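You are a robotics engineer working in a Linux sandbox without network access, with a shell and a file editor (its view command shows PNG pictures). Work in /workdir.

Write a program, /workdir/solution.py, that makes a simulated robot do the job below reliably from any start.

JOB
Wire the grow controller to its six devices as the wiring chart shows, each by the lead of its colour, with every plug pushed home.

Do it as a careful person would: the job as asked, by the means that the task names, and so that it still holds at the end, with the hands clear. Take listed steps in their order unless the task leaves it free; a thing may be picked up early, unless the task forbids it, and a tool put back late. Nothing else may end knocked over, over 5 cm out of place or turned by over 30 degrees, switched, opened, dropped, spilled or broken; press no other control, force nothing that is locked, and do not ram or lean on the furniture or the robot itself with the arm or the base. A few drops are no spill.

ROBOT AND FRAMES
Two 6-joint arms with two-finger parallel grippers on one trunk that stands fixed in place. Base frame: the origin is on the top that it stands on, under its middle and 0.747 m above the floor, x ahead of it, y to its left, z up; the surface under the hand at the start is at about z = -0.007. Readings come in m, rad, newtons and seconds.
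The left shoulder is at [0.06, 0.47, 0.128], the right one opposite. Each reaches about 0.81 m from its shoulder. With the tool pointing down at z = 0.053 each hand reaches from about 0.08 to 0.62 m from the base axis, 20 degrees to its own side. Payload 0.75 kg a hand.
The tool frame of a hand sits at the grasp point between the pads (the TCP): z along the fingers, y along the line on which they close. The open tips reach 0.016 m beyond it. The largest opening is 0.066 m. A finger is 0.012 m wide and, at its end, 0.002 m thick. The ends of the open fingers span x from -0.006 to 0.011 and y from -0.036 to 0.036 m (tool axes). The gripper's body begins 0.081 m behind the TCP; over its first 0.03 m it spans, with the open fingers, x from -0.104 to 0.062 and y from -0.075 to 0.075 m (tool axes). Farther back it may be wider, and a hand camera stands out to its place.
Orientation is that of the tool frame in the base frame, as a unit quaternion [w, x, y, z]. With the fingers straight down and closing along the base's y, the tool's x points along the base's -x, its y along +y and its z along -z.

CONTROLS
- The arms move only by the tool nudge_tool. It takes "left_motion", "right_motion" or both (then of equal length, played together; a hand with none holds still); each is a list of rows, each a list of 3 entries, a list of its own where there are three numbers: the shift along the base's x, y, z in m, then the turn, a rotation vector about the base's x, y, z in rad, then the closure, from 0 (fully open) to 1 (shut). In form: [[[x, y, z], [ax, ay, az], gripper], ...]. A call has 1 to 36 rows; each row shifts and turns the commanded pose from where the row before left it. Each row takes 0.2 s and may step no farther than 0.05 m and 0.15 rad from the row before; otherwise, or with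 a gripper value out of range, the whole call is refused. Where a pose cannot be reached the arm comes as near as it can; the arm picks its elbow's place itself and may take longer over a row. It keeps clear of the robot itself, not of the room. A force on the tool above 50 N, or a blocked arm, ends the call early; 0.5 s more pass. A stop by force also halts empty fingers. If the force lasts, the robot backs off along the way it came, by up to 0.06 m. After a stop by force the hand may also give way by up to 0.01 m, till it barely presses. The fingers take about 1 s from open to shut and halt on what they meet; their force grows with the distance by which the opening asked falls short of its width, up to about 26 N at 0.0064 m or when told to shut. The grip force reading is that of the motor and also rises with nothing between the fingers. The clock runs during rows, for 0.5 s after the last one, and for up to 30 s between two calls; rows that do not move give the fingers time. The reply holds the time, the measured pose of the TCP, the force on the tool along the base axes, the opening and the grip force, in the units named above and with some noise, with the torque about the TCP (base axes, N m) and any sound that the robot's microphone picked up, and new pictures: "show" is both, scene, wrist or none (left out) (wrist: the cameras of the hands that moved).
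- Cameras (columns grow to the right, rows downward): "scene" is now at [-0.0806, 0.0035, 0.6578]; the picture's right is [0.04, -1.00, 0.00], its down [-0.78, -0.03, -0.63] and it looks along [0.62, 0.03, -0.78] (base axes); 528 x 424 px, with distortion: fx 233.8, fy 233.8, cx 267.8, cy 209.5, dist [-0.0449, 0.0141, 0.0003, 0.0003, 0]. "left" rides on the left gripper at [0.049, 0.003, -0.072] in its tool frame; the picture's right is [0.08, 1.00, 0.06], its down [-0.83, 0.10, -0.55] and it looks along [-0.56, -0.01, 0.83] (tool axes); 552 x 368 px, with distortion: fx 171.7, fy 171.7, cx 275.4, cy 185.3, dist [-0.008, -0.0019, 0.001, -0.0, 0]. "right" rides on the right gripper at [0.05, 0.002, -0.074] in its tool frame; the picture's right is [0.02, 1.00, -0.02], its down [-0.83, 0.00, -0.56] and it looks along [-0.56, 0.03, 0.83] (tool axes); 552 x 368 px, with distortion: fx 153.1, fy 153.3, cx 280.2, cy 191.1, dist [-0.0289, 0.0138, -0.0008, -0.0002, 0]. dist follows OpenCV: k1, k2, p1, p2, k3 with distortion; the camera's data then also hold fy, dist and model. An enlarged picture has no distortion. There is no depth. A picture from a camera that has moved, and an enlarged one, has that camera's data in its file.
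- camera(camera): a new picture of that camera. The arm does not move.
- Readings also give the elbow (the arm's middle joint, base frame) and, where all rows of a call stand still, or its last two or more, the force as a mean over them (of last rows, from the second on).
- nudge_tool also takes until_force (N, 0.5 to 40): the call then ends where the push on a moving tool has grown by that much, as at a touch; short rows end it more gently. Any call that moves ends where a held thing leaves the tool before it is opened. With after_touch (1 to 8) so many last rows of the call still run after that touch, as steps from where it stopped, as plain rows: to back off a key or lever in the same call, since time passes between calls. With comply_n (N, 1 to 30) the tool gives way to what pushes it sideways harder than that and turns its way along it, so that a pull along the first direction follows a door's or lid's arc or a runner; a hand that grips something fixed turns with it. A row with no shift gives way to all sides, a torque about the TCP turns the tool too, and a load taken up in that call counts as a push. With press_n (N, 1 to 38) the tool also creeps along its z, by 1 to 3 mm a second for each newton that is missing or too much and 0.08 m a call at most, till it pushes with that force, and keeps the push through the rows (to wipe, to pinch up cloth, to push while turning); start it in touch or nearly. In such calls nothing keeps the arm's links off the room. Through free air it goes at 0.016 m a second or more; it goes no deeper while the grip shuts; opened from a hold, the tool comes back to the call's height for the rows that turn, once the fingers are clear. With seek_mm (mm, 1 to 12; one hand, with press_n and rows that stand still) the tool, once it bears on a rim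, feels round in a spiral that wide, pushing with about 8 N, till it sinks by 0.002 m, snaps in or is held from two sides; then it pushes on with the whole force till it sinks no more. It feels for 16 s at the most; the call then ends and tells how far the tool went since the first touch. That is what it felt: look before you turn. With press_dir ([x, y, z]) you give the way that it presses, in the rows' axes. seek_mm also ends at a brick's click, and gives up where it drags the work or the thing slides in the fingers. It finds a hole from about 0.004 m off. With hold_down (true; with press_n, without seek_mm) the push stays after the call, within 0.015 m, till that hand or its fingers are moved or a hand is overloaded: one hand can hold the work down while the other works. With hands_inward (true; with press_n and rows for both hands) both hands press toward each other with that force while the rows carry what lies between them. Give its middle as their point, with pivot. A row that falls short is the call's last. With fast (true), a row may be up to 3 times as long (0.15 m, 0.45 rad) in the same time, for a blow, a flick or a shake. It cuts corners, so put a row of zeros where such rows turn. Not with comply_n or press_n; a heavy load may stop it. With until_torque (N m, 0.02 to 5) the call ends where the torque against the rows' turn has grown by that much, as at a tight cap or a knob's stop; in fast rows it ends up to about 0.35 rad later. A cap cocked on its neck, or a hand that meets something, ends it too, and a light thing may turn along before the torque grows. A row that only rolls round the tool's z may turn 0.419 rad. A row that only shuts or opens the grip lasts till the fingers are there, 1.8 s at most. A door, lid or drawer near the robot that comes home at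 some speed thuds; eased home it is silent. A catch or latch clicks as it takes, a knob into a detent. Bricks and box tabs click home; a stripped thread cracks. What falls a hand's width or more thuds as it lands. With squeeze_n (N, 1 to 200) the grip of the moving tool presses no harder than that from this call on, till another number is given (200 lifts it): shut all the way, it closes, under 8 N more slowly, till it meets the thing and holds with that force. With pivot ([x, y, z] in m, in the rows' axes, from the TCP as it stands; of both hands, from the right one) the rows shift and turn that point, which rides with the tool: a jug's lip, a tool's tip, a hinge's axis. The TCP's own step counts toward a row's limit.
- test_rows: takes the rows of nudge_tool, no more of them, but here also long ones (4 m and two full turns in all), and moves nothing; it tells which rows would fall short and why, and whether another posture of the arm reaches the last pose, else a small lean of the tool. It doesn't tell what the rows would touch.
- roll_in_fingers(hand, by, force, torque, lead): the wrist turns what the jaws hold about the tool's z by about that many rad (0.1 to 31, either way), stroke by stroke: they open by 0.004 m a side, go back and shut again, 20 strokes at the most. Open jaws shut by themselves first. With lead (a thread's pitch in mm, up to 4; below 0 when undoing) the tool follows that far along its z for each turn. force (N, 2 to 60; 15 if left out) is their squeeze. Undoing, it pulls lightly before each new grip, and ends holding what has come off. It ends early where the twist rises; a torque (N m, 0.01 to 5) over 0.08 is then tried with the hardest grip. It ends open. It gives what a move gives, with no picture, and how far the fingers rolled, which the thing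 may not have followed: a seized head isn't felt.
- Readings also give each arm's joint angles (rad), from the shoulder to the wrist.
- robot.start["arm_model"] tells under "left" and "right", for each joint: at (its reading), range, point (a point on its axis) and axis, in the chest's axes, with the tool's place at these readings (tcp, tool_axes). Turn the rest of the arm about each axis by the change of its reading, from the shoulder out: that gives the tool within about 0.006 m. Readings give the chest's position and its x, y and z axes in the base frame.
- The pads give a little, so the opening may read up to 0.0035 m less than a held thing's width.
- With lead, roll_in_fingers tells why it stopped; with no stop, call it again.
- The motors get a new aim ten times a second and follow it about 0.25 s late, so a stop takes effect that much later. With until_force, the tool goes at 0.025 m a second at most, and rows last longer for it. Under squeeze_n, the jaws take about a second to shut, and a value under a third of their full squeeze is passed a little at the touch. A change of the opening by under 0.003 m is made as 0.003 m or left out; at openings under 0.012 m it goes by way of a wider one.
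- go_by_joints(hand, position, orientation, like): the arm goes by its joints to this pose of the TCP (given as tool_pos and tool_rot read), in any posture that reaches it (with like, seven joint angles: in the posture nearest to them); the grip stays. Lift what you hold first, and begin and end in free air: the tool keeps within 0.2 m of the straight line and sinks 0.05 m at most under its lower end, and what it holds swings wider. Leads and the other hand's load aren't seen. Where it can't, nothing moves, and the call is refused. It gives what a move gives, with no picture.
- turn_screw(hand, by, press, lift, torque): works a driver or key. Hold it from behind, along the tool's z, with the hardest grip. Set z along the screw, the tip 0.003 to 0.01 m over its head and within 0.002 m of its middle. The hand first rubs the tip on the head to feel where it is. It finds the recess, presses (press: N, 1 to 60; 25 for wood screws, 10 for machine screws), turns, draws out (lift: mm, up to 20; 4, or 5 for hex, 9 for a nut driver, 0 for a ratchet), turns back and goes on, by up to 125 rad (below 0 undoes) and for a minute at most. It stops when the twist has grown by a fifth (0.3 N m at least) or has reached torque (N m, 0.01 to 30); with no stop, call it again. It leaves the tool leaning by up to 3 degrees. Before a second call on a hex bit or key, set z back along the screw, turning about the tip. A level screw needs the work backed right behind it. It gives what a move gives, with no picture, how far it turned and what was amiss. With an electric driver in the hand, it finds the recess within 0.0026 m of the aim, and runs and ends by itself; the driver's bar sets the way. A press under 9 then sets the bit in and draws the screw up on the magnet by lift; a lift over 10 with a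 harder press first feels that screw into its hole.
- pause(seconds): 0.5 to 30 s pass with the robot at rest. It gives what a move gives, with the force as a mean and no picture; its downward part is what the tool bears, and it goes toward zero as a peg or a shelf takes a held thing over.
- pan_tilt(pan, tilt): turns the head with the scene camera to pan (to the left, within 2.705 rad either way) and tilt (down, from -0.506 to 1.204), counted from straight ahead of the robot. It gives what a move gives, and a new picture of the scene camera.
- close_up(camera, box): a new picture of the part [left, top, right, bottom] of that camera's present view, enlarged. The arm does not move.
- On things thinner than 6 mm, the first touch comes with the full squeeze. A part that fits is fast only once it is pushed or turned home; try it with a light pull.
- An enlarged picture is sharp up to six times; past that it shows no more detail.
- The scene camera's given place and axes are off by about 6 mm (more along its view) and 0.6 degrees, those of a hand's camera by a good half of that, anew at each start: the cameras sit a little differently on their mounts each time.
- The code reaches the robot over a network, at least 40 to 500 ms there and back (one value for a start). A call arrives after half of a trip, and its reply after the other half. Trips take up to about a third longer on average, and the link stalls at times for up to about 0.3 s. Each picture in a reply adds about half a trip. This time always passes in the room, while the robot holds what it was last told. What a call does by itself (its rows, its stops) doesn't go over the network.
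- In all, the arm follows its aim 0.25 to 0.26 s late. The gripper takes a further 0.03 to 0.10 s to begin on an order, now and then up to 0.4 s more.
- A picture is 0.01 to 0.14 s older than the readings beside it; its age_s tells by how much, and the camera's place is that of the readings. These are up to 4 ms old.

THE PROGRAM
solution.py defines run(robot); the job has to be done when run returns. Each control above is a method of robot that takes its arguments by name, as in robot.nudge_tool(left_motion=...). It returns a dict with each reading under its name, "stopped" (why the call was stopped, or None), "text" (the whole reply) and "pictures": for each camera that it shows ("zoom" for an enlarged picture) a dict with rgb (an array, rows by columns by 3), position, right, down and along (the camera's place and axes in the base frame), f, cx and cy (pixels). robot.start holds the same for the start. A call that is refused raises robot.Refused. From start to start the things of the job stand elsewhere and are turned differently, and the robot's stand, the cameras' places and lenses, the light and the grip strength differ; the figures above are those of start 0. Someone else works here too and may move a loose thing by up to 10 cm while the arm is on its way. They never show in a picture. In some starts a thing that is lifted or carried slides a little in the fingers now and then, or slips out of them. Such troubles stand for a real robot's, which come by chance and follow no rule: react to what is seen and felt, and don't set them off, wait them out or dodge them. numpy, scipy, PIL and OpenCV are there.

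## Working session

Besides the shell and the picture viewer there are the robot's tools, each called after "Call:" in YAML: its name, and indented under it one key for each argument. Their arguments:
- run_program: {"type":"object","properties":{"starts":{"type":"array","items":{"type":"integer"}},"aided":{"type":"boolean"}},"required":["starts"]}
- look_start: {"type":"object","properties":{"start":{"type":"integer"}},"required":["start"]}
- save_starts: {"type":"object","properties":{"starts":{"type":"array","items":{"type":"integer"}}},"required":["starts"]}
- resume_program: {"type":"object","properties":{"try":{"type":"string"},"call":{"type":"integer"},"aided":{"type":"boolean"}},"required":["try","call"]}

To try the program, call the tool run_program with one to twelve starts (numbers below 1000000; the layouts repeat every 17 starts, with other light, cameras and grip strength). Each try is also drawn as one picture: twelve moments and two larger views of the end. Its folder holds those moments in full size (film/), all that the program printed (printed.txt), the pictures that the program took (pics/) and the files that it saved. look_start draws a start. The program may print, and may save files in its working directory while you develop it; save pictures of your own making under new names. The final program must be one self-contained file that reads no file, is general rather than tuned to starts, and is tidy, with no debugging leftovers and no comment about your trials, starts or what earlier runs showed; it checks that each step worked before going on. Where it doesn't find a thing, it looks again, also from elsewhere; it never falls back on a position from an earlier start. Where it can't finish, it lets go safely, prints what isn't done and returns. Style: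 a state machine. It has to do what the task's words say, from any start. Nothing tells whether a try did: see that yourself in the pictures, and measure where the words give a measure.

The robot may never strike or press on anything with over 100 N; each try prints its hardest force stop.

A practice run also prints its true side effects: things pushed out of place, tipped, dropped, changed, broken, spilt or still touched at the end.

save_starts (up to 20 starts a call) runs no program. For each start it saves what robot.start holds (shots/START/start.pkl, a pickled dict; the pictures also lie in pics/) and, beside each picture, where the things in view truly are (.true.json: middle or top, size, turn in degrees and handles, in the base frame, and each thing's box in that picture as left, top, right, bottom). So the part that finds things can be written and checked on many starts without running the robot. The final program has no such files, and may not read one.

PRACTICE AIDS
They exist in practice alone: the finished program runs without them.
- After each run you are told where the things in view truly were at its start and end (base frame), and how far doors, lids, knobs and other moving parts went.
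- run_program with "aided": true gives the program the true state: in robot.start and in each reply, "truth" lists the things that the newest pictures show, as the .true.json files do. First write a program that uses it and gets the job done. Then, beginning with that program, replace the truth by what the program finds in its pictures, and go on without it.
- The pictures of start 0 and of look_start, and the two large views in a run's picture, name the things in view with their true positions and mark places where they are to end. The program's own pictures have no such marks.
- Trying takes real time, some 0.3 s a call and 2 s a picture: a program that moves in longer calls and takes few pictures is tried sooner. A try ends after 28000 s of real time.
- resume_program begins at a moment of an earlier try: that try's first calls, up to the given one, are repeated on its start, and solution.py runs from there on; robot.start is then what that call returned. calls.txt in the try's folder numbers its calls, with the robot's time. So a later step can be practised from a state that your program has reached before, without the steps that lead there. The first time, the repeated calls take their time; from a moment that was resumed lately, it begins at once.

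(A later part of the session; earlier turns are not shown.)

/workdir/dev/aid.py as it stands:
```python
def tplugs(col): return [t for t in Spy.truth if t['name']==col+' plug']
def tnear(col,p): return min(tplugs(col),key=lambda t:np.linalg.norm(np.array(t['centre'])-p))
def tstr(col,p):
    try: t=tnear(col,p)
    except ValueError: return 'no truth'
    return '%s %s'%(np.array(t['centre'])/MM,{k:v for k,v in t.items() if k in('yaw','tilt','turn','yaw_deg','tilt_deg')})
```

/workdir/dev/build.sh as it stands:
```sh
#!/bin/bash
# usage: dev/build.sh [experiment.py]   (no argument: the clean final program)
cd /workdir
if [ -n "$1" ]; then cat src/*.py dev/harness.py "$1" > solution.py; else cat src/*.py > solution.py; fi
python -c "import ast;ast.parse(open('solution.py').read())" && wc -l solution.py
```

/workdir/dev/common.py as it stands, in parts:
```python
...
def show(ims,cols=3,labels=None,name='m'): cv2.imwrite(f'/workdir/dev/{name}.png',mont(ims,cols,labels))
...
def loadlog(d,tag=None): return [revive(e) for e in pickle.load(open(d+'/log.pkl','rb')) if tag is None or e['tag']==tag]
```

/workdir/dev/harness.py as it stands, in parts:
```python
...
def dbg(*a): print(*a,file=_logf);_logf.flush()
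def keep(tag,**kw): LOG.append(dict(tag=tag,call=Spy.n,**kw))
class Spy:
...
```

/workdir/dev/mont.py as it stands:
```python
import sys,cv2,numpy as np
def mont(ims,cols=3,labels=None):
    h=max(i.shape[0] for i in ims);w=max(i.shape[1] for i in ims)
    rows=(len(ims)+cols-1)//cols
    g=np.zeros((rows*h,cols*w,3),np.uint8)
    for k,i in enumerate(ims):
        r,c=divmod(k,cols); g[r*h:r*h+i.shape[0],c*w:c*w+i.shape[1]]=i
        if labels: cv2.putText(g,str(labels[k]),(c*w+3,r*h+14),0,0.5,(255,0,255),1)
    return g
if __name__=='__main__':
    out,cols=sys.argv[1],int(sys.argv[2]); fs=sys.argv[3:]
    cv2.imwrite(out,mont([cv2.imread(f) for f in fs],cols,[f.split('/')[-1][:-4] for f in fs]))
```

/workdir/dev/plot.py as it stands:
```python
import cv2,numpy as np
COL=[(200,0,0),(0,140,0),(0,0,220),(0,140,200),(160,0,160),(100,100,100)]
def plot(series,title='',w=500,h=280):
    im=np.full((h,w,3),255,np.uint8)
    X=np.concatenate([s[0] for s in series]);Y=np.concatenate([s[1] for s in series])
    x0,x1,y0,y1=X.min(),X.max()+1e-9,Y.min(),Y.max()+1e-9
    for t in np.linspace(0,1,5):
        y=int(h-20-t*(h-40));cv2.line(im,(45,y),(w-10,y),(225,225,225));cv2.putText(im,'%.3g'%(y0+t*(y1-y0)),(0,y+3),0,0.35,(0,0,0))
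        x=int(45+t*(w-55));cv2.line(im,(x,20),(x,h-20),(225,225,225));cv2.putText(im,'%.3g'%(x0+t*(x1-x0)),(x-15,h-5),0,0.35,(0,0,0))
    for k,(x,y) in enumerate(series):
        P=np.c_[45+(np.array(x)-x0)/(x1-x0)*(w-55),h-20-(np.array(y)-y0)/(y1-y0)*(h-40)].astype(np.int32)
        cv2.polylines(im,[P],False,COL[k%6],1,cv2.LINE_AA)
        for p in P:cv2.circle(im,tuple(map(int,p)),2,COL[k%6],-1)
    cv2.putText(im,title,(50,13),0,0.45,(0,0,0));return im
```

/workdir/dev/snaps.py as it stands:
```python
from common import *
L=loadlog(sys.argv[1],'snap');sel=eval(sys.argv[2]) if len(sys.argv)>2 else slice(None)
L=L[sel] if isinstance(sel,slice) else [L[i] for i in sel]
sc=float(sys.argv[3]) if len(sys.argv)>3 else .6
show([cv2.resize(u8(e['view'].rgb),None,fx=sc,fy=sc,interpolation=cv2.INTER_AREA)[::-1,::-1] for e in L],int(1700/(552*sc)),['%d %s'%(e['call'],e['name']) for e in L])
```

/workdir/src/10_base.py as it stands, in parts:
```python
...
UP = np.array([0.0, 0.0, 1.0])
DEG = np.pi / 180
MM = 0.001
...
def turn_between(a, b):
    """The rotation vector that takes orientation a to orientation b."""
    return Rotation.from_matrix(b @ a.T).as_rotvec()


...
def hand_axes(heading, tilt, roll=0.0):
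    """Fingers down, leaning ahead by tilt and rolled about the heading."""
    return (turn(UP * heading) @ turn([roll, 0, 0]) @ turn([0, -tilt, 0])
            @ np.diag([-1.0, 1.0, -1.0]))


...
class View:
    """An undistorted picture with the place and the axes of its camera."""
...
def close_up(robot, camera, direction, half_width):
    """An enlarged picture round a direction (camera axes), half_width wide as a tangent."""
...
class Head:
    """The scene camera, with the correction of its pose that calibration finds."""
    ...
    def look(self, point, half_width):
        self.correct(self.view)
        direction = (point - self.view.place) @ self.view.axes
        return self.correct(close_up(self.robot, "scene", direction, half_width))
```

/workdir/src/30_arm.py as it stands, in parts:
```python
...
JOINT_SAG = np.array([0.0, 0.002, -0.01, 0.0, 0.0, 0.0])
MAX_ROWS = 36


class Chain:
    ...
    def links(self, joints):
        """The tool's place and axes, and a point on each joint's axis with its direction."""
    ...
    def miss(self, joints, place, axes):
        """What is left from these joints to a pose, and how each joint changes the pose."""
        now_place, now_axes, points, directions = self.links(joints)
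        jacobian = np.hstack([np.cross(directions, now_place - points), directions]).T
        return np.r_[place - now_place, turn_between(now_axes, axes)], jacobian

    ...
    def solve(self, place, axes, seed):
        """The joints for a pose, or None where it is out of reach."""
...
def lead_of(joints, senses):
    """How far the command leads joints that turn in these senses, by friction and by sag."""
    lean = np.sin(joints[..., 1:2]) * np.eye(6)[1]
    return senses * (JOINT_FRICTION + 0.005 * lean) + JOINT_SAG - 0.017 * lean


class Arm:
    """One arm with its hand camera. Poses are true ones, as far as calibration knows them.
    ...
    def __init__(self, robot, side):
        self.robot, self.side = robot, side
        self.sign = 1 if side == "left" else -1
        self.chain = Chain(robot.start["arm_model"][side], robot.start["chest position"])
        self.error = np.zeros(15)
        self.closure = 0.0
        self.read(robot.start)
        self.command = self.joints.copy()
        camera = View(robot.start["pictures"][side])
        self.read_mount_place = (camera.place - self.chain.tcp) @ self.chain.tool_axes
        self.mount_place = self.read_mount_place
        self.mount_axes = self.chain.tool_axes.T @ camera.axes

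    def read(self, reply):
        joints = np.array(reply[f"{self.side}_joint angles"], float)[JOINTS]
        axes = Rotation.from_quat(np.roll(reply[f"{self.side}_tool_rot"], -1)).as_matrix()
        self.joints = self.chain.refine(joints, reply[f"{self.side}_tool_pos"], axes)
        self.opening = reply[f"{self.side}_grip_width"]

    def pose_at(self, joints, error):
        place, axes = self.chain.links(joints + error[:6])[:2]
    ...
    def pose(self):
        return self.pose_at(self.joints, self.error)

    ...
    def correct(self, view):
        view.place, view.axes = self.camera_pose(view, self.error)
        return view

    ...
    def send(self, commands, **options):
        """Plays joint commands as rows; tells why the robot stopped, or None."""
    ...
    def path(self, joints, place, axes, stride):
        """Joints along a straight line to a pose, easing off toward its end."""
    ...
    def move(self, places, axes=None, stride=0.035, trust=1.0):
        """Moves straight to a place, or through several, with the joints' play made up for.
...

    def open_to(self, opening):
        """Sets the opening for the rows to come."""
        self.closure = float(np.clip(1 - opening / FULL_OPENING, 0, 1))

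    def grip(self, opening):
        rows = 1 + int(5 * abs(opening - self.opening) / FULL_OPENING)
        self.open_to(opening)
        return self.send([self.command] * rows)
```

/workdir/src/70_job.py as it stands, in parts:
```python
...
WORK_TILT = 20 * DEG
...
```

```bash
cd /workdir
cat >> dev/aid.py <<'E'
def revive(o):
    if isinstance(o,dict):
        if '__class__' in o:
            x=object.__new__(globals()[o['__class__']]);x.__dict__.update({k:revive(v) for k,v in o.items() if k!='__class__'});return x
        return {k:revive(v) for k,v in o.items()}
    if isinstance(o,list): return [revive(v) for v in o]
    return o
def restore_arm(robot,run):
    e=revive([e for e in pickle.load(open('/workdir/runs/%s/log.pkl'%run,'rb')) if e['tag']=='snap'][-1]);arm=e['arm'];arm.robot=robot;arm.read(robot.start);arm.command=arm.joints+lead_of(arm.joints,np.array([-1,1,-1,0,0,0]));return arm,e['rack']
E
cat dev/aid.py > dev/e_push.py; cat >> dev/e_push.py <<'E'
def main(robot):
    global VERBOSE
    VERBOSE=False
    arm,rack=restore_arm(robot,'014_start17');arm.closure=1.0;no=3
    G=hand_axes(0,WORK_TILT).T@np.array([0,0,-.0112]);D=hand_axes(0,WORK_TILT).T@[1,0,0]
    ax=hand_axes(rack.heading,WORK_TILT);TIP=G+.0278*D
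    at=lambda d,o=(0,0):rack.sockets[no]+rack.axes@[d,*o]-ax@TIP
    tip=lambda:(arm.pose[0]+arm.pose[1]@TIP-rack.sockets[no])@rack.axes/MM
    def rep(tag): dbg(Spy.n,tag,'t',Spy.last['time'],'tip',tip(),'rot',turn_between(ax,arm.pose[1])/DEG,'F',Spy.last['left_wrist_force'],Spy.last['left_torque'],'w',arm.opening)
    def snap(tag,hw=.4):
        v=arm.look(arm.pose[0]+arm.pose[1]@G,hw);keep('snap',name=tag,view=v,pose=arm.pose,rack=rack,truth=Spy.truth,arm=arm);dbg('   truth',tstr('white',arm.pose[0]))
    for k in range(3): arm.move([at(-.016),at(-.003)],ax,stride=.003,trust=1 if k==0 else .5);rep('trial')
    arm.move([at(-.012),at(.003)],ax,stride=.003,trust=0);rep('mouth')
    for f in (8,15,22,30):
        arm.send([arm.command]*10,press_n=f,press_dir=rack.inward.tolist(),seek_mm=3);rep('seek%d'%f);dbg([l for l in Spy.last['text'].split('\n') if not l.startswith(('left','right','chest','head','time'))]);snap('s')
E
dev/build.sh dev/e_push.py; sed -n 40,44p runs/014_start17/calls.txt
```

```text
876 solution.py
40 61.8 s nudge_tool
41 62.0 s close_up
42 65.7 s nudge_tool
43 69.2 s nudge_tool
44 73.0 s nudge_tool
```

Call:
resume_program:
  try: "014_start17"
  call: 40
  aided: true

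```text
start 17: the program ran to its end; ended at 82 s after 5 calls; force stops 0; side effects: gc white lead b is still touched; picture: runs/015_start17/film.png
truly, at the start (base frame, m): red lead middle [0.208, 0.208, -0.004]; red plug middle [0.293, 0.205, 0.0], turned -121.0 degrees; red plug middle [0.309, 0.166, 0.0], turned -103.0 degrees; blue lead middle [0.287, -0.073, -0.003]; blue plug middle [0.393, -0.015, 0.0], turned -71.0 degrees; blue plug middle [0.369, -0.122, 0.0], turned -97.0 degrees; yellow lead middle [0.249, 0.367, -0.004]; yellow plug middle [0.338, 0.302, 0.0], turned -138.0 degrees; yellow plug middle [0.291, 0.291, 0.0], turned -130.0 degrees; black lead middle [0.358, -0.283, -0.004]; black plug middle [0.441, -0.218, 0.0], turned -61.0 degrees; black plug middle [0.436, -0.246, 0.0], turned -39.0 degrees; white lead middle [0.295, 0.056, -0.004]; white plug middle [0.388, 0.079, 0.0], turned -100.0 degrees; white plug middle [0.399, 0.032, 0.0], turned -90.0 degrees; green lead middle [0.328, -0.122, -0.004]
truly, at the end (base frame, m): red lead middle [0.208, 0.208, -0.004]; red plug middle [0.293, 0.205, 0.0], turned -121.0 degrees; red plug middle [0.309, 0.166, 0.0], turned -103.0 degrees; blue lead middle [0.287, -0.073, -0.003]; blue plug middle [0.393, -0.015, 0.0], turned -71.0 degrees; blue plug middle [0.369, -0.122, 0.0], turned -97.0 degrees; yellow lead middle [0.249, 0.367, -0.004]; yellow plug middle [0.338, 0.302, 0.0], turned -138.0 degrees; yellow plug middle [0.291, 0.291, 0.0], turned -130.0 degrees; black lead middle [0.358, -0.283, -0.004]; black plug middle [0.441, -0.218, 0.0], turned -61.0 degrees; black plug middle [0.436, -0.246, 0.0], turned -39.0 degrees; white lead middle [0.326, 0.001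, 0.005]; white plug middle [0.394, 0.079, 0.0], turned -66.0 degrees; white plug middle [0.438, -0.008, 0.029], turned -83.0 degrees; green lead middle [0.328, -0.122, -0.004]
EXC arm);dbg('   truth',tstr('white',arm.pose[0]))
  File "solution.py", line 467, in look
    view = close_up(self.robot, self.side, direction, half_width)
  File "solution.py", line 120, in close_up
    lens = robot.start["pictures"][camera]
           ~~~~~~~~~~~~~~~~~~~~~~~^^^^^^^^
KeyError: 'left'
```

```bash
cd /workdir; cat runs/015*/log.txt
```

```text
1 trial t 65.5 tip [-4.5  -0.1  -1.25] rot [ 0.23  0.2  -0.06] F [-14.1, 23.8, -1.1] [-0.21, -0.25, -0.09] w 0.0119
2 trial t 68.9 tip [-2.7   0.1   1.14] rot [-0.21  0.07 -0.  ] F [-7.6, 11.3, 0.4] [0.0, -0.12, 0.03] w 0.0119
3 trial t 72.4 tip [-2.29  0.43  0.44] rot [ 0.1  -0.04  0.03] F [-15.1, 24.1, -1.5] [-0.24, -0.19, -0.08] w 0.0119
4 mouth t 76.0 tip [ 1.64 -0.24 -0.06] rot [ 0.01  0.09 -0.  ] F [-16.4, 25.2, -1.2] [-0.22, -0.24, -0.01] w 0.0119
  [5] STOP stopped in row 10 (left hand): it sank and bears again, or is held from two sides; the commanded pose is now the measured one
5 seek8 t 81.7 tip [ 8.22 -0.88 -2.28] rot [ 0.26  3.08 -0.22] F [3.8, -6.2, 3.6] [-0.28, -0.11, -0.05] w 0.0121
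['the left tool went since the first touch: [0.0061, 0.0002, -0.0007]', 'stopped in row 10 (left hand): it sank and bears again, or is held from two sides; the commanded pose is now the measured one']
Traceback (most recent call last):
  File "solution.py", line 837, in run
    try: main(Spy(robot))
         ~~~~^^^^^^^^^^^^
  File "solution.py", line 876, in main
    arm.send([arm.command]*10,press_n=f,press_dir=rack.inward.tolist(),seek_mm=3);rep('seek%d'%f);dbg([l for l in Spy.last['text'].split('\n') if not l.startswith(('left','right','chest','head','time'))]);snap('s')
                                                                                                                                                                                                             ~~~~^^^^^
  File "solution.py", line 872, in snap
    v=arm.look(arm.pose[0]+arm.pose[1]@G,hw);keep('snap',name=tag,view=v,pose=arm.pose,rack=rack,truth=Spy.truth,arm=arm);dbg('   truth',tstr('white',arm.pose[0]))
  File "solution.py", line 467, in look
    view = close_up(self.robot, self.side, direction, half_width)
  File "solution.py", line 120, in close_up
    lens = robot.start["pictures"][camera]
           ~~~~~~~~~~~~~~~~~~~~~~~^^^^^^^^
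KeyError: 'left'

calls 5 real 33 sim 81.7
```

```bash
cd /workdir; sed -i "s#^    arm,rack=restore_arm(robot,'014_start17');#    arm,rack=restore_arm(robot,'014_start17');robot.start=pickle.load(open('/workdir/shots/17/start.pkl','rb'));#" dev/e_push.py
cat >> dev/e_push.py <<'E'
    arm.grip(.022);rep('open');snap('open');arm.move(arm.pose[0]+.025*UP);snap('away',.6);arm.move(arm.pose[0]+.02*UP,hand_axes(rack.heading,10*DEG));snap('away',.7)
E
dev/build.sh dev/e_push.py
```

```text
877 solution.py
```

Call:
resume_program:
  try: "014_start17"
  call: 40
  aided: true

```text
start 17: the program ran to its end; ended at 112 s after 14 calls; force stops 2, the hardest at 50 N; side effects: the hand isn't clear of gc white lead b; picture: runs/016_start17/film.png
truly, at the start (base frame, m): red lead middle [0.208, 0.208, -0.004]; red plug middle [0.293, 0.205, 0.0], turned -121.0 degrees; red plug middle [0.309, 0.166, 0.0], turned -103.0 degrees; blue lead middle [0.287, -0.073, -0.003]; blue plug middle [0.393, -0.015, 0.0], turned -71.0 degrees; blue plug middle [0.369, -0.122, 0.0], turned -97.0 degrees; yellow lead middle [0.249, 0.367, -0.004]; yellow plug middle [0.338, 0.302, 0.0], turned -138.0 degrees; yellow plug middle [0.291, 0.291, 0.0], turned -130.0 degrees; black lead middle [0.358, -0.283, -0.004]; black plug middle [0.441, -0.218, 0.0], turned -61.0 degrees; black plug middle [0.436, -0.246, 0.0], turned -39.0 degrees; white lead middle [0.295, 0.056, -0.004]; white plug middle [0.388, 0.079, 0.0], turned -100.0 degrees; white plug middle [0.399, 0.032, 0.0], turned -90.0 degrees; green lead middle [0.328, -0.122, -0.004]
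truly, at the end (base frame, m): red lead middle [0.208, 0.208, -0.004]; red plug middle [0.293, 0.205, 0.0], turned -121.0 degrees; red plug middle [0.309, 0.166, 0.0], turned -103.0 degrees; blue lead middle [0.287, -0.073, -0.003]; blue plug middle [0.393, -0.015, 0.0], turned -71.0 degrees; blue plug middle [0.369, -0.122, 0.0], turned -97.0 degrees; yellow lead middle [0.249, 0.367, -0.004]; yellow plug middle [0.291, 0.291, 0.0], turned -130.0 degrees; black lead middle [0.358, -0.283, -0.004]; black plug middle [0.441, -0.218, 0.0], turned -61.0 degrees; black plug middle [0.436, -0.246, 0.0], turned -39.0 degrees; white lead middle [0.329, 0.0, 0.006]; white plug middle [0.394, 0.079, 0.0], turned -66.0 degrees; white plug middle [0.443, -0.006, 0.03], turned -85.0 degrees; green lead middle [0.328, -0.122, -0.004]; green plug middle [0.427, -0.1, 0.0], turned -91.0 degrees
EXC  File "solution.py", line 518, in move
    path += self.path(path[-1], place, axes, stride)
            ~~~~~~~~~^^^^^^^^^^^^^^^^^^^^^^^^^^^^^^^
  File "solution.py", line 496, in path
    raise Trouble(f"the {self.side} hand cannot reach there")
<run_path>.Trouble: the left hand cannot reach there
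```

```bash
cd /workdir; grep -v STOP runs/016*/log.txt | cut -c1-200; python dev/snaps.py runs/016_start17 "[0,1,3,4,5,6]" 1
```

```text
1 trial t 65.6 tip [-4.01 -0.48 -0.94] rot [ 0.28  0.21 -0.28] F [-5.0, 8.0, 1.7] [0.04, -0.11, 0.02] w 0.0119
2 trial t 69.1 tip [-2.9   0.83  1.01] rot [ 0.02 -0.14  0.03] F [-12.2, 19.3, -1.0] [-0.1, -0.19, -0.01] w 0.0119
3 trial t 72.6 tip [-3.04  0.41  0.31] rot [-0.09 -0.15  0.02] F [-13.9, 23.1, -1.3] [-0.26, -0.2, -0.1] w 0.0119
4 mouth t 76.0 tip [ 1.5  -0.37 -0.09] rot [-0.14  0.19  0.21] F [-16.3, 24.1, -0.7] [-0.16, -0.24, -0.08] w 0.0119
5 seek8 t 82.9 tip [ 8.72 -0.85 -1.92] rot [ 1.01  3.09 -0.6 ] F [4.0, -7.6, 2.4] [0.01, 0.01, 0.02] w 0.0121
['the left tool went since the first touch: [0.0062, 0.0004, -0.0003]', 'stops so far: 1, the hardest at 50 N', 'stopped in row 10 (left hand): the force on the tool passed its limit at 50 N (the read
   truth [439.  -7.  30.] {'yaw': -83.0, 'tilt': 91}
7 seek15 t 86.0 tip [ 8.91 -0.82 -3.03] rot [ 1.88  4.83 -0.16] F [13.5, -21.7, 6.4] [0.25, 0.27, 0.15] w 0.0122
['the left tool went since the first touch: [0.0005, -0.0003, -0.0006]', 'stops so far: 2, the hardest at 50 N', 'stopped in row 10 (left hand): the force on the tool passed its limit at 50 N (the rea
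   truth [439.  -7.  29.] {'yaw': -82.0, 'tilt': 91}
  [9] heard: snap
9 seek22 t 97.2 tip [13.96 -0.53 -3.63] rot [ 1.93  6.96 -2.08] F [7.7, -11.6, 2.6] [0.17, 0.25, 0.07] w 0.0121
['the left tool went since the first touch: [0.0053, 0.0015, -0.0002]', 'heard: snap', 'stops so far: 2, the hardest at 50 N', 'stopped in row 10 (left hand): it sank and bears again, or is held from 
   truth [443.  -6.  30.] {'yaw': -84.0, 'tilt': 90}
11 seek30 t 110.2 tip [13.78  0.05 -3.45] rot [ 1.92  7.3  -2.1 ] F [-7.2, 10.8, -1.2] [-0.22, -0.22, 0.02] w 0.0121
['stops so far: 2, the hardest at 50 N']
   truth [443.  -6.  30.] {'yaw': -85.0, 'tilt': 89}
13 open t 111.8 tip [14.22  1.32 -8.15] rot [ 2.32  7.44 -2.01] F [1.9, -4.6, -0.2] [0.29, 0.06, 0.13] w 0.0219
   truth [443.  -6.  30.] {'yaw': -85.0, 'tilt': 89}
Traceback (most recent call last):
  File "solution.py", line 837, in run
    try: main(Spy(robot))
         ~~~~^^^^^^^^^^^^
  File "solution.py", line 877, in main
    arm.grip(.022);rep('open');snap('open');arm.move(arm.pose[0]+.025*UP);snap('away',.6);arm.move(arm.pose[0]+.02*UP,hand_axes(rack.heading,10*DEG));snap('away',.7)
                                            ~~~~~~~~^^^^^^^^^^^^^^^^^^^^^
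  File "solution.py", line 819, in g
    out=f(*a,**kw);after(out,*a,**kw);return out
  File "solution.py", line 518, in move
    path += self.path(path[-1], place, axes, stride)
            ~~~~~~~~~^^^^^^^^^^^^^^^^^^^^^^^^^^^^^^^
  File "solution.py", line 496, in path
    raise Trouble(f"the {self.side} hand cannot reach there")
<run_path>.Trouble: the left hand cannot reach there

calls 14 real 80 sim 111.8Traceback (most recent call last):
  File "/workdir/dev/snaps.py", line 3, in <module>
    L=L[sel] if isinstance(sel,slice) else [L[i] for i in sel]
                                            ~^^^
IndexError: list index out of range
```

View /workdir/dev/m.png

```text
The path /workdir/dev/m.png does not exist. Please provide a valid path.
```

```bash
cd /workdir; cat > /tmp/a.py <<'E'
import sys;sys.path.insert(0,'dev')
from common import *
from plot import plot
class Rb: start=pickle.load(open('shots/0/start.pkl','rb'))
A=Arm(Rb,'left');L=[(t,r) for t,s,r in pickle.load(open('runs/008_start0/log.pkl','rb')) if 'cmd' in r]
Q=[];C=[];T=[]
for t,r in L:
    A.read(r);Q.append(A.joints);C.append(r['cmd']);p,R,pts,axs=A.chain.links(A.joints)
    T.append(-(np.cross(axs,pts[4]-pts)@r['left_wrist_force']+axs@r['left_torque']))
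Q=np.array(Q);C=np.array(C);T=np.array(T)
show([plot([(1000*(C-Q)[24*j:24*j+25,j],T[24*j:24*j+25,j]),(1000*(C-Q)[150:,j],T[150:,j])],'j%d'%j,520,300) for j in range(6)],3)
print([k for k in [e for e in loadlog('runs/016_start17') if e['tag']=='call' and e['call']==9][0]['r']])
E
python /tmp/a.py
```

```text
['stopped', 'text', 'time', 'left_tool_pos', 'left_tool_rot', 'left_wrist_force', 'left_mean force', 'left_torque', 'left_grip_width', 'left_finger_force', 'left_joint angles', 'left_elbow', 'left hand out of reach, approached as far as the arm can', 'right_tool_pos', 'right_tool_rot', 'right_wrist_force', 'right_mean force', 'right_torque', 'right_grip_width', 'right_finger_force', 'right_joint angles', 'right_elbow', "left joints allow a turn about the tool's z of", 'the left tool went since the first touch', 'chest position', 'chest axes', 'head pan, tilt', 'heard', 'stops so far', 'stopped in row 10 (left hand)', 'truth']
```

View /workdir/dev/m.png

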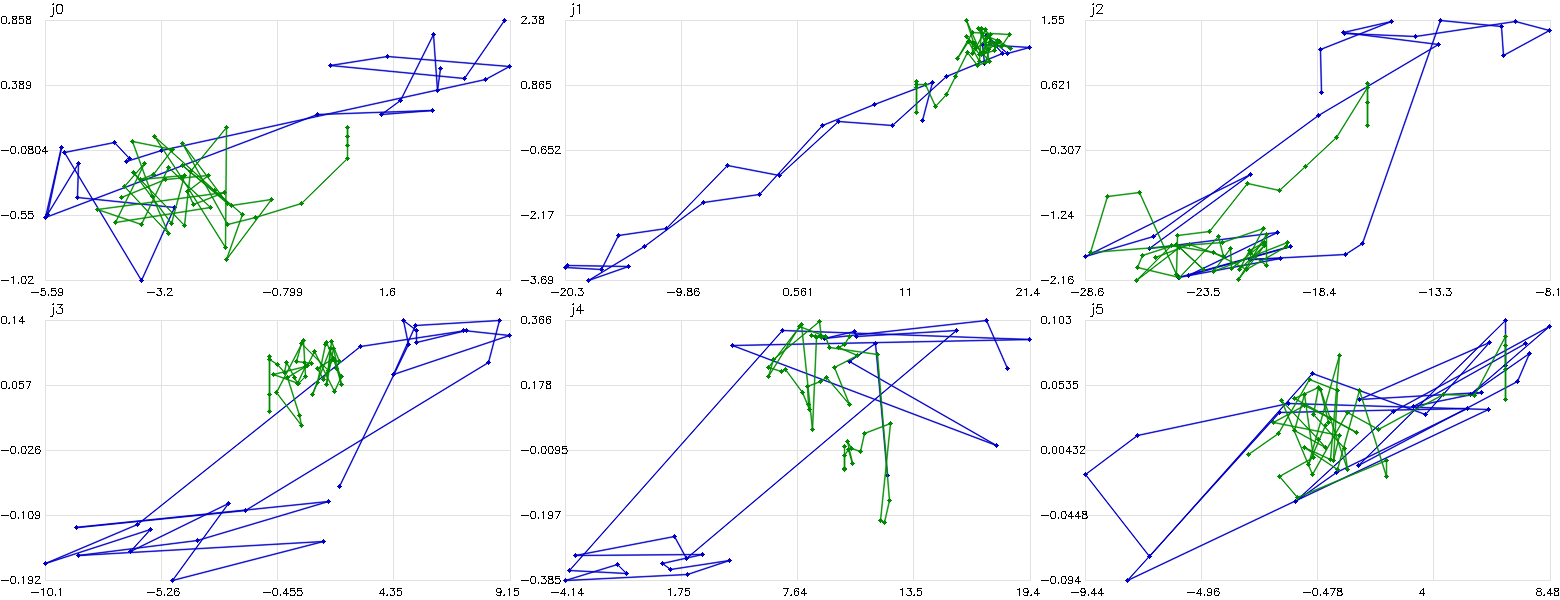

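```bash
cd /workdir; python - <<'E'
s=open('src/30_arm.py').read()
s=s.replace('''MAX_ROWS = 36
''','''JOINT_STIFFNESS = np.array([140.0, 140.0, 330.0, 28.0, 55.0, 10.0])         # N m per rad
MAX_ROWS = 36
''')
s=s.replace('''    def open_to(self''','''    def push(self, point, direction, force):
        """Bears on what is held with a force through a point, and is slack in all other ways."""
        place, axes = self.chain.links(self.joints + self.error[:6])[:2]
        jacobian = self.chain.miss(self.joints + self.error[:6], place, axes)[1]
        rates = np.linalg.solve(jacobian, np.r_[direction, 0, 0, 0])
        torques = force * jacobian.T @ np.r_[direction, np.cross(point - self.pose[0], direction)]
        senses = np.clip(4 * rates, -1, 1) * np.sign(force)
        goal = self.joints + lead_of(self.joints, senses) + torques / JOINT_STIFFNESS
        rows = 2 + int(np.abs(goal - self.command).max() / 0.03)
        return self.send(np.linspace(self.command, goal, rows + 1)[1:])

    def open_to(self''')
s=s.replace('''        self.opening = reply[f"{self.side}_grip_width"]
''','''        self.opening = reply[f"{self.side}_grip_width"]
        self.snaps += "snap" in str(reply.get("heard", ""))
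''')
s=s.replace('''        self.closure = 0.0
''','''        self.closure = 0.0
        self.snaps = 0
''')
open('src/30_arm.py','w').write(s)
s=open('dev/e_push.py').read()
s=s[:s.index("    for f in (8,15")].replace("arm.read(robot.start)","arm.snaps=0;arm.read(robot.start)")+'''    P=lambda f:arm.push(arm.pose[0]+arm.pose[1]@TIP,rack.inward,f)
    for f in range(2,30,2):
        P(f);rep('push%d'%f)
        if arm.snaps:break
    P(f+3);rep('more');snap('home');P(0);rep('slack');snap('slack')
    for f in range(-2,-25,-2):
        P(f);rep('pull%d'%f)
        if tip()[0]<9:break
    for f in range(3,30,3):
        P(f);rep('push%d'%f)
        if arm.snaps>1:break
    P(0);arm.grip(.022);rep('open');snap('open');arm.move(arm.pose[0]+.025*UP);snap('away',.6);arm.move(arm.pose[0]+.02*UP);snap('away',.7)
    keep('snap',name='head',view=Head(robot).correct(close_up(robot,'scene',(rack.centre-View(robot.start['pictures']['scene']).place)@View(robot.start['pictures']['scene']).axes,.2)))
'''
open('dev/e_push.py','w').write(s)
E
dev/build.sh dev/e_push.py
```

```text
901 solution.py
```

Call:
resume_program:
  try: "014_start17"
  call: 40
  aided: true

```text
start 17: the program ran to its end; ended at 109 s after 35 calls; force stops 1, the hardest at 50 N; side effects: none; picture: runs/017_start17/film.png
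truly, at the start (base frame, m): red lead middle [0.208, 0.208, -0.004]; red plug middle [0.293, 0.205, 0.0], turned -121.0 degrees; red plug middle [0.309, 0.166, 0.0], turned -103.0 degrees; blue lead middle [0.287, -0.073, -0.003]; blue plug middle [0.393, -0.015, 0.0], turned -71.0 degrees; blue plug middle [0.369, -0.122, 0.0], turned -97.0 degrees; yellow lead middle [0.249, 0.367, -0.004]; yellow plug middle [0.338, 0.302, 0.0], turned -138.0 degrees; yellow plug middle [0.291, 0.291, 0.0], turned -130.0 degrees; black lead middle [0.358, -0.283, -0.004]; black plug middle [0.441, -0.218, 0.0], turned -61.0 degrees; black plug middle [0.436, -0.246, 0.0], turned -39.0 degrees; white lead middle [0.295, 0.056, -0.004]; white plug middle [0.388, 0.079, 0.0], turned -100.0 degrees; white plug middle [0.399, 0.032, 0.0], turned -90.0 degrees; green lead middle [0.328, -0.122, -0.004]
truly, at the end (base frame, m): red lead middle [0.208, 0.208, -0.004]; red plug middle [0.293, 0.205, 0.0], turned -121.0 degrees; red plug middle [0.309, 0.166, 0.0], turned -103.0 degrees; blue lead middle [0.287, -0.073, -0.003]; blue plug middle [0.393, -0.015, 0.0], turned -71.0 degrees; blue plug middle [0.369, -0.123, 0.0], turned -97.0 degrees; yellow lead middle [0.249, 0.367, -0.004]; yellow plug middle [0.291, 0.291, 0.0], turned -130.0 degrees; black lead middle [0.358, -0.283, -0.004]; black plug middle [0.441, -0.218, 0.0], turned -61.0 degrees; black plug middle [0.436, -0.246, 0.0], turned -39.0 degrees; white lead middle [0.329, 0.0, 0.006]; white plug middle [0.394, 0.079, 0.0], turned -64.0 degrees; white plug middle [0.443, -0.006, 0.03], turned -85.0 degrees; green lead middle [0.328, -0.122, -0.004]; green plug middle [0.427, -0.1, 0.0], turned -91.0 degrees
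```

```bash
cd /workdir; cut -c1-160 runs/017*/log.txt; python dev/snaps.py runs/017_start17 "slice(None)" 1
```

```text
1 trial t 65.6 tip [-4.01 -0.48 -0.94] rot [ 0.28  0.21 -0.28] F [-5.0, 8.0, 1.7] [0.04, -0.11, 0.02] w 0.0119
2 trial t 69.1 tip [-2.9   0.83  1.01] rot [ 0.02 -0.14  0.03] F [-12.2, 19.3, -1.0] [-0.1, -0.19, -0.01] w 0.0119
3 trial t 72.6 tip [-3.04  0.41  0.31] rot [-0.09 -0.15  0.02] F [-13.9, 23.1, -1.3] [-0.26, -0.2, -0.1] w 0.0119
4 mouth t 76.0 tip [ 1.5  -0.37 -0.09] rot [-0.14  0.19  0.21] F [-16.3, 24.1, -0.7] [-0.16, -0.24, -0.08] w 0.0119
5 push2 t 77.1 tip [ 2.41 -0.09 -0.25] rot [-0.04  0.31  0.1 ] F [-14.1, 15.6, 0.9] [0.34, 0.06, 0.14] w 0.0119
6 push4 t 78.2 tip [ 3.81 -0.18 -0.29] rot [ 0.15  0.23 -0.11] F [-20.8, 23.7, -0.4] [-0.29, -0.12, -0.03] w 0.0119
7 push6 t 79.4 tip [ 6.16 -0.08  0.03] rot [ 0.28 -0.16 -0.33] F [-12.5, 6.3, -0.4] [0.23, 0.37, 0.17] w 0.0119
8 push8 t 80.5 tip [ 7.85 -0.31 -0.05] rot [ 0.66 -0.47 -0.42] F [-20.1, 13.1, 1.5] [-0.03, 0.46, 0.15] w 0.0119
9 push10 t 81.7 tip [ 9.19 -0.33 -0.18] rot [ 0.95 -0.72 -0.84] F [-28.0, 21.6, -0.7] [-0.08, 0.54, 0.11] w 0.0119
  [10] heard: snap
10 push12 t 82.8 tip [11.22 -0.32  0.03] rot [ 1.31 -1.5  -1.12] F [-15.4, -3.7, 2.4] [0.14, 0.82, 0.21] w 0.0119
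11 more t 84.1 tip [12.   -0.85  0.28] rot [ 1.77 -2.18 -1.51] F [-33.1, 16.7, 0.7] [-0.13, 0.85, 0.16] w 0.0119
   truth [442.  -6.  29.] {'yaw': -85.0, 'tilt': 92}
13 slack t 86.0 tip [12.19 -0.29  0.32] rot [ 1.81 -2.08 -1.29] F [-3.7, 5.9, 0.4] [0.07, 0.08, 0.1] w 0.0119
   truth [443.  -6.  29.] {'yaw': -85.0, 'tilt': 92}
15 pull-2 t 87.5 tip [12.25 -0.2   0.33] rot [ 1.65 -1.85 -1.19] F [-2.8, 10.1, -7.2] [-0.08, -0.16, -0.04] w 0.0119
16 pull-4 t 88.6 tip [12.23 -0.05  0.44] rot [ 1.56 -1.83 -1.09] F [7.5, -1.6, -4.3] [0.33, -0.06, 0.12] w 0.0119
17 pull-6 t 89.8 tip [12.22  0.02  0.39] rot [ 1.28 -1.39 -1.01] F [7.6, 2.3, -6.6] [0.07, -0.31, -0.12] w 0.0119
18 pull-8 t 90.9 tip [12.21  0.14  0.4 ] rot [ 0.79 -1.07 -0.84] F [27.2, -25.4, -0.2] [0.44, -0.27, 0.1] w 0.0119
19 pull-10 t 92.0 tip [11.16  0.19  0.21] rot [ 0.21 -0.52 -0.59] F [28.5, -23.8, -0.3] [0.44, -0.29, 0.11] w 0.0119
  [20] heard: pop
20 pull-12 t 93.2 tip [-4.48 -4.38 -1.62] rot [-0.92  2.23 -0.3 ] F [11.2, -12.9, -0.9] [-0.08, -0.14, -0.06] w 0.0122
21 push3 t 94.5 tip [-0.14 -2.43 -2.19] rot [-0.81  1.89 -0.16] F [-10.4, 9.8, 0.8] [-0.06, -0.11, 0.0] w 0.0121
22 push6 t 95.6 tip [-0.23 -2.55 -2.29] rot [-0.69  2.1  -0.24] F [-16.3, 8.9, 3.0] [0.19, 0.3, 0.17] w 0.0121
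23 push9 t 96.7 tip [-0.25 -2.59 -2.37] rot [-0.37  1.98 -0.22] F [-31.1, 28.0, -0.9] [-0.49, 0.26, 0.06] w 0.0121
24 push12 t 97.9 tip [-0.19 -2.68 -2.4 ] rot [-0.23  1.79 -0.2 ] F [-31.0, 17.4, 0.2] [-0.46, 0.48, 0.07] w 0.0121
25 push15 t 99.0 tip [ 0.24 -2.73 -2.73] rot [ 0.4   1.05 -0.56] F [-20.5, -6.5, 5.2] [0.18, 0.9, 0.36] w 0.0122
  [26] STOP stopped in row 3 (left hand): the force on the tool passed its limit at 50 N (the readings are from after the stop); the commanded pose is now the m
26 push18 t 100.5 tip [ 2.35 -2.44 -3.99] rot [ 1.18  0.02 -0.79] F [2.9, -4.4, 0.0] [0.34, 0.06, 0.11] w 0.0121
  [27] heard: snap
27 push21 t 102.4 tip [17.04 -0.48  1.21] rot [ 2.33 -3.31 -1.55] F [-32.1, 11.6, -5.7] [0.07, 0.83, 0.25] w 0.0119
29 open t 105.1 tip [17.79 -1.82  2.1 ] rot [ 1.91 -3.21 -1.29] F [2.2, -2.5, -2.4] [0.22, 0.21, 0.16] w 0.0219
   truth [443.  -6.  30.] {'yaw': -85.0, 'tilt': 90}
   truth [443.  -6.  30.] {'yaw': -85.0, 'tilt': 90}
   truth [443.  -6.  30.] {'yaw': -85.0, 'tilt': 90}
calls 35 real 65 sim 108.4
```

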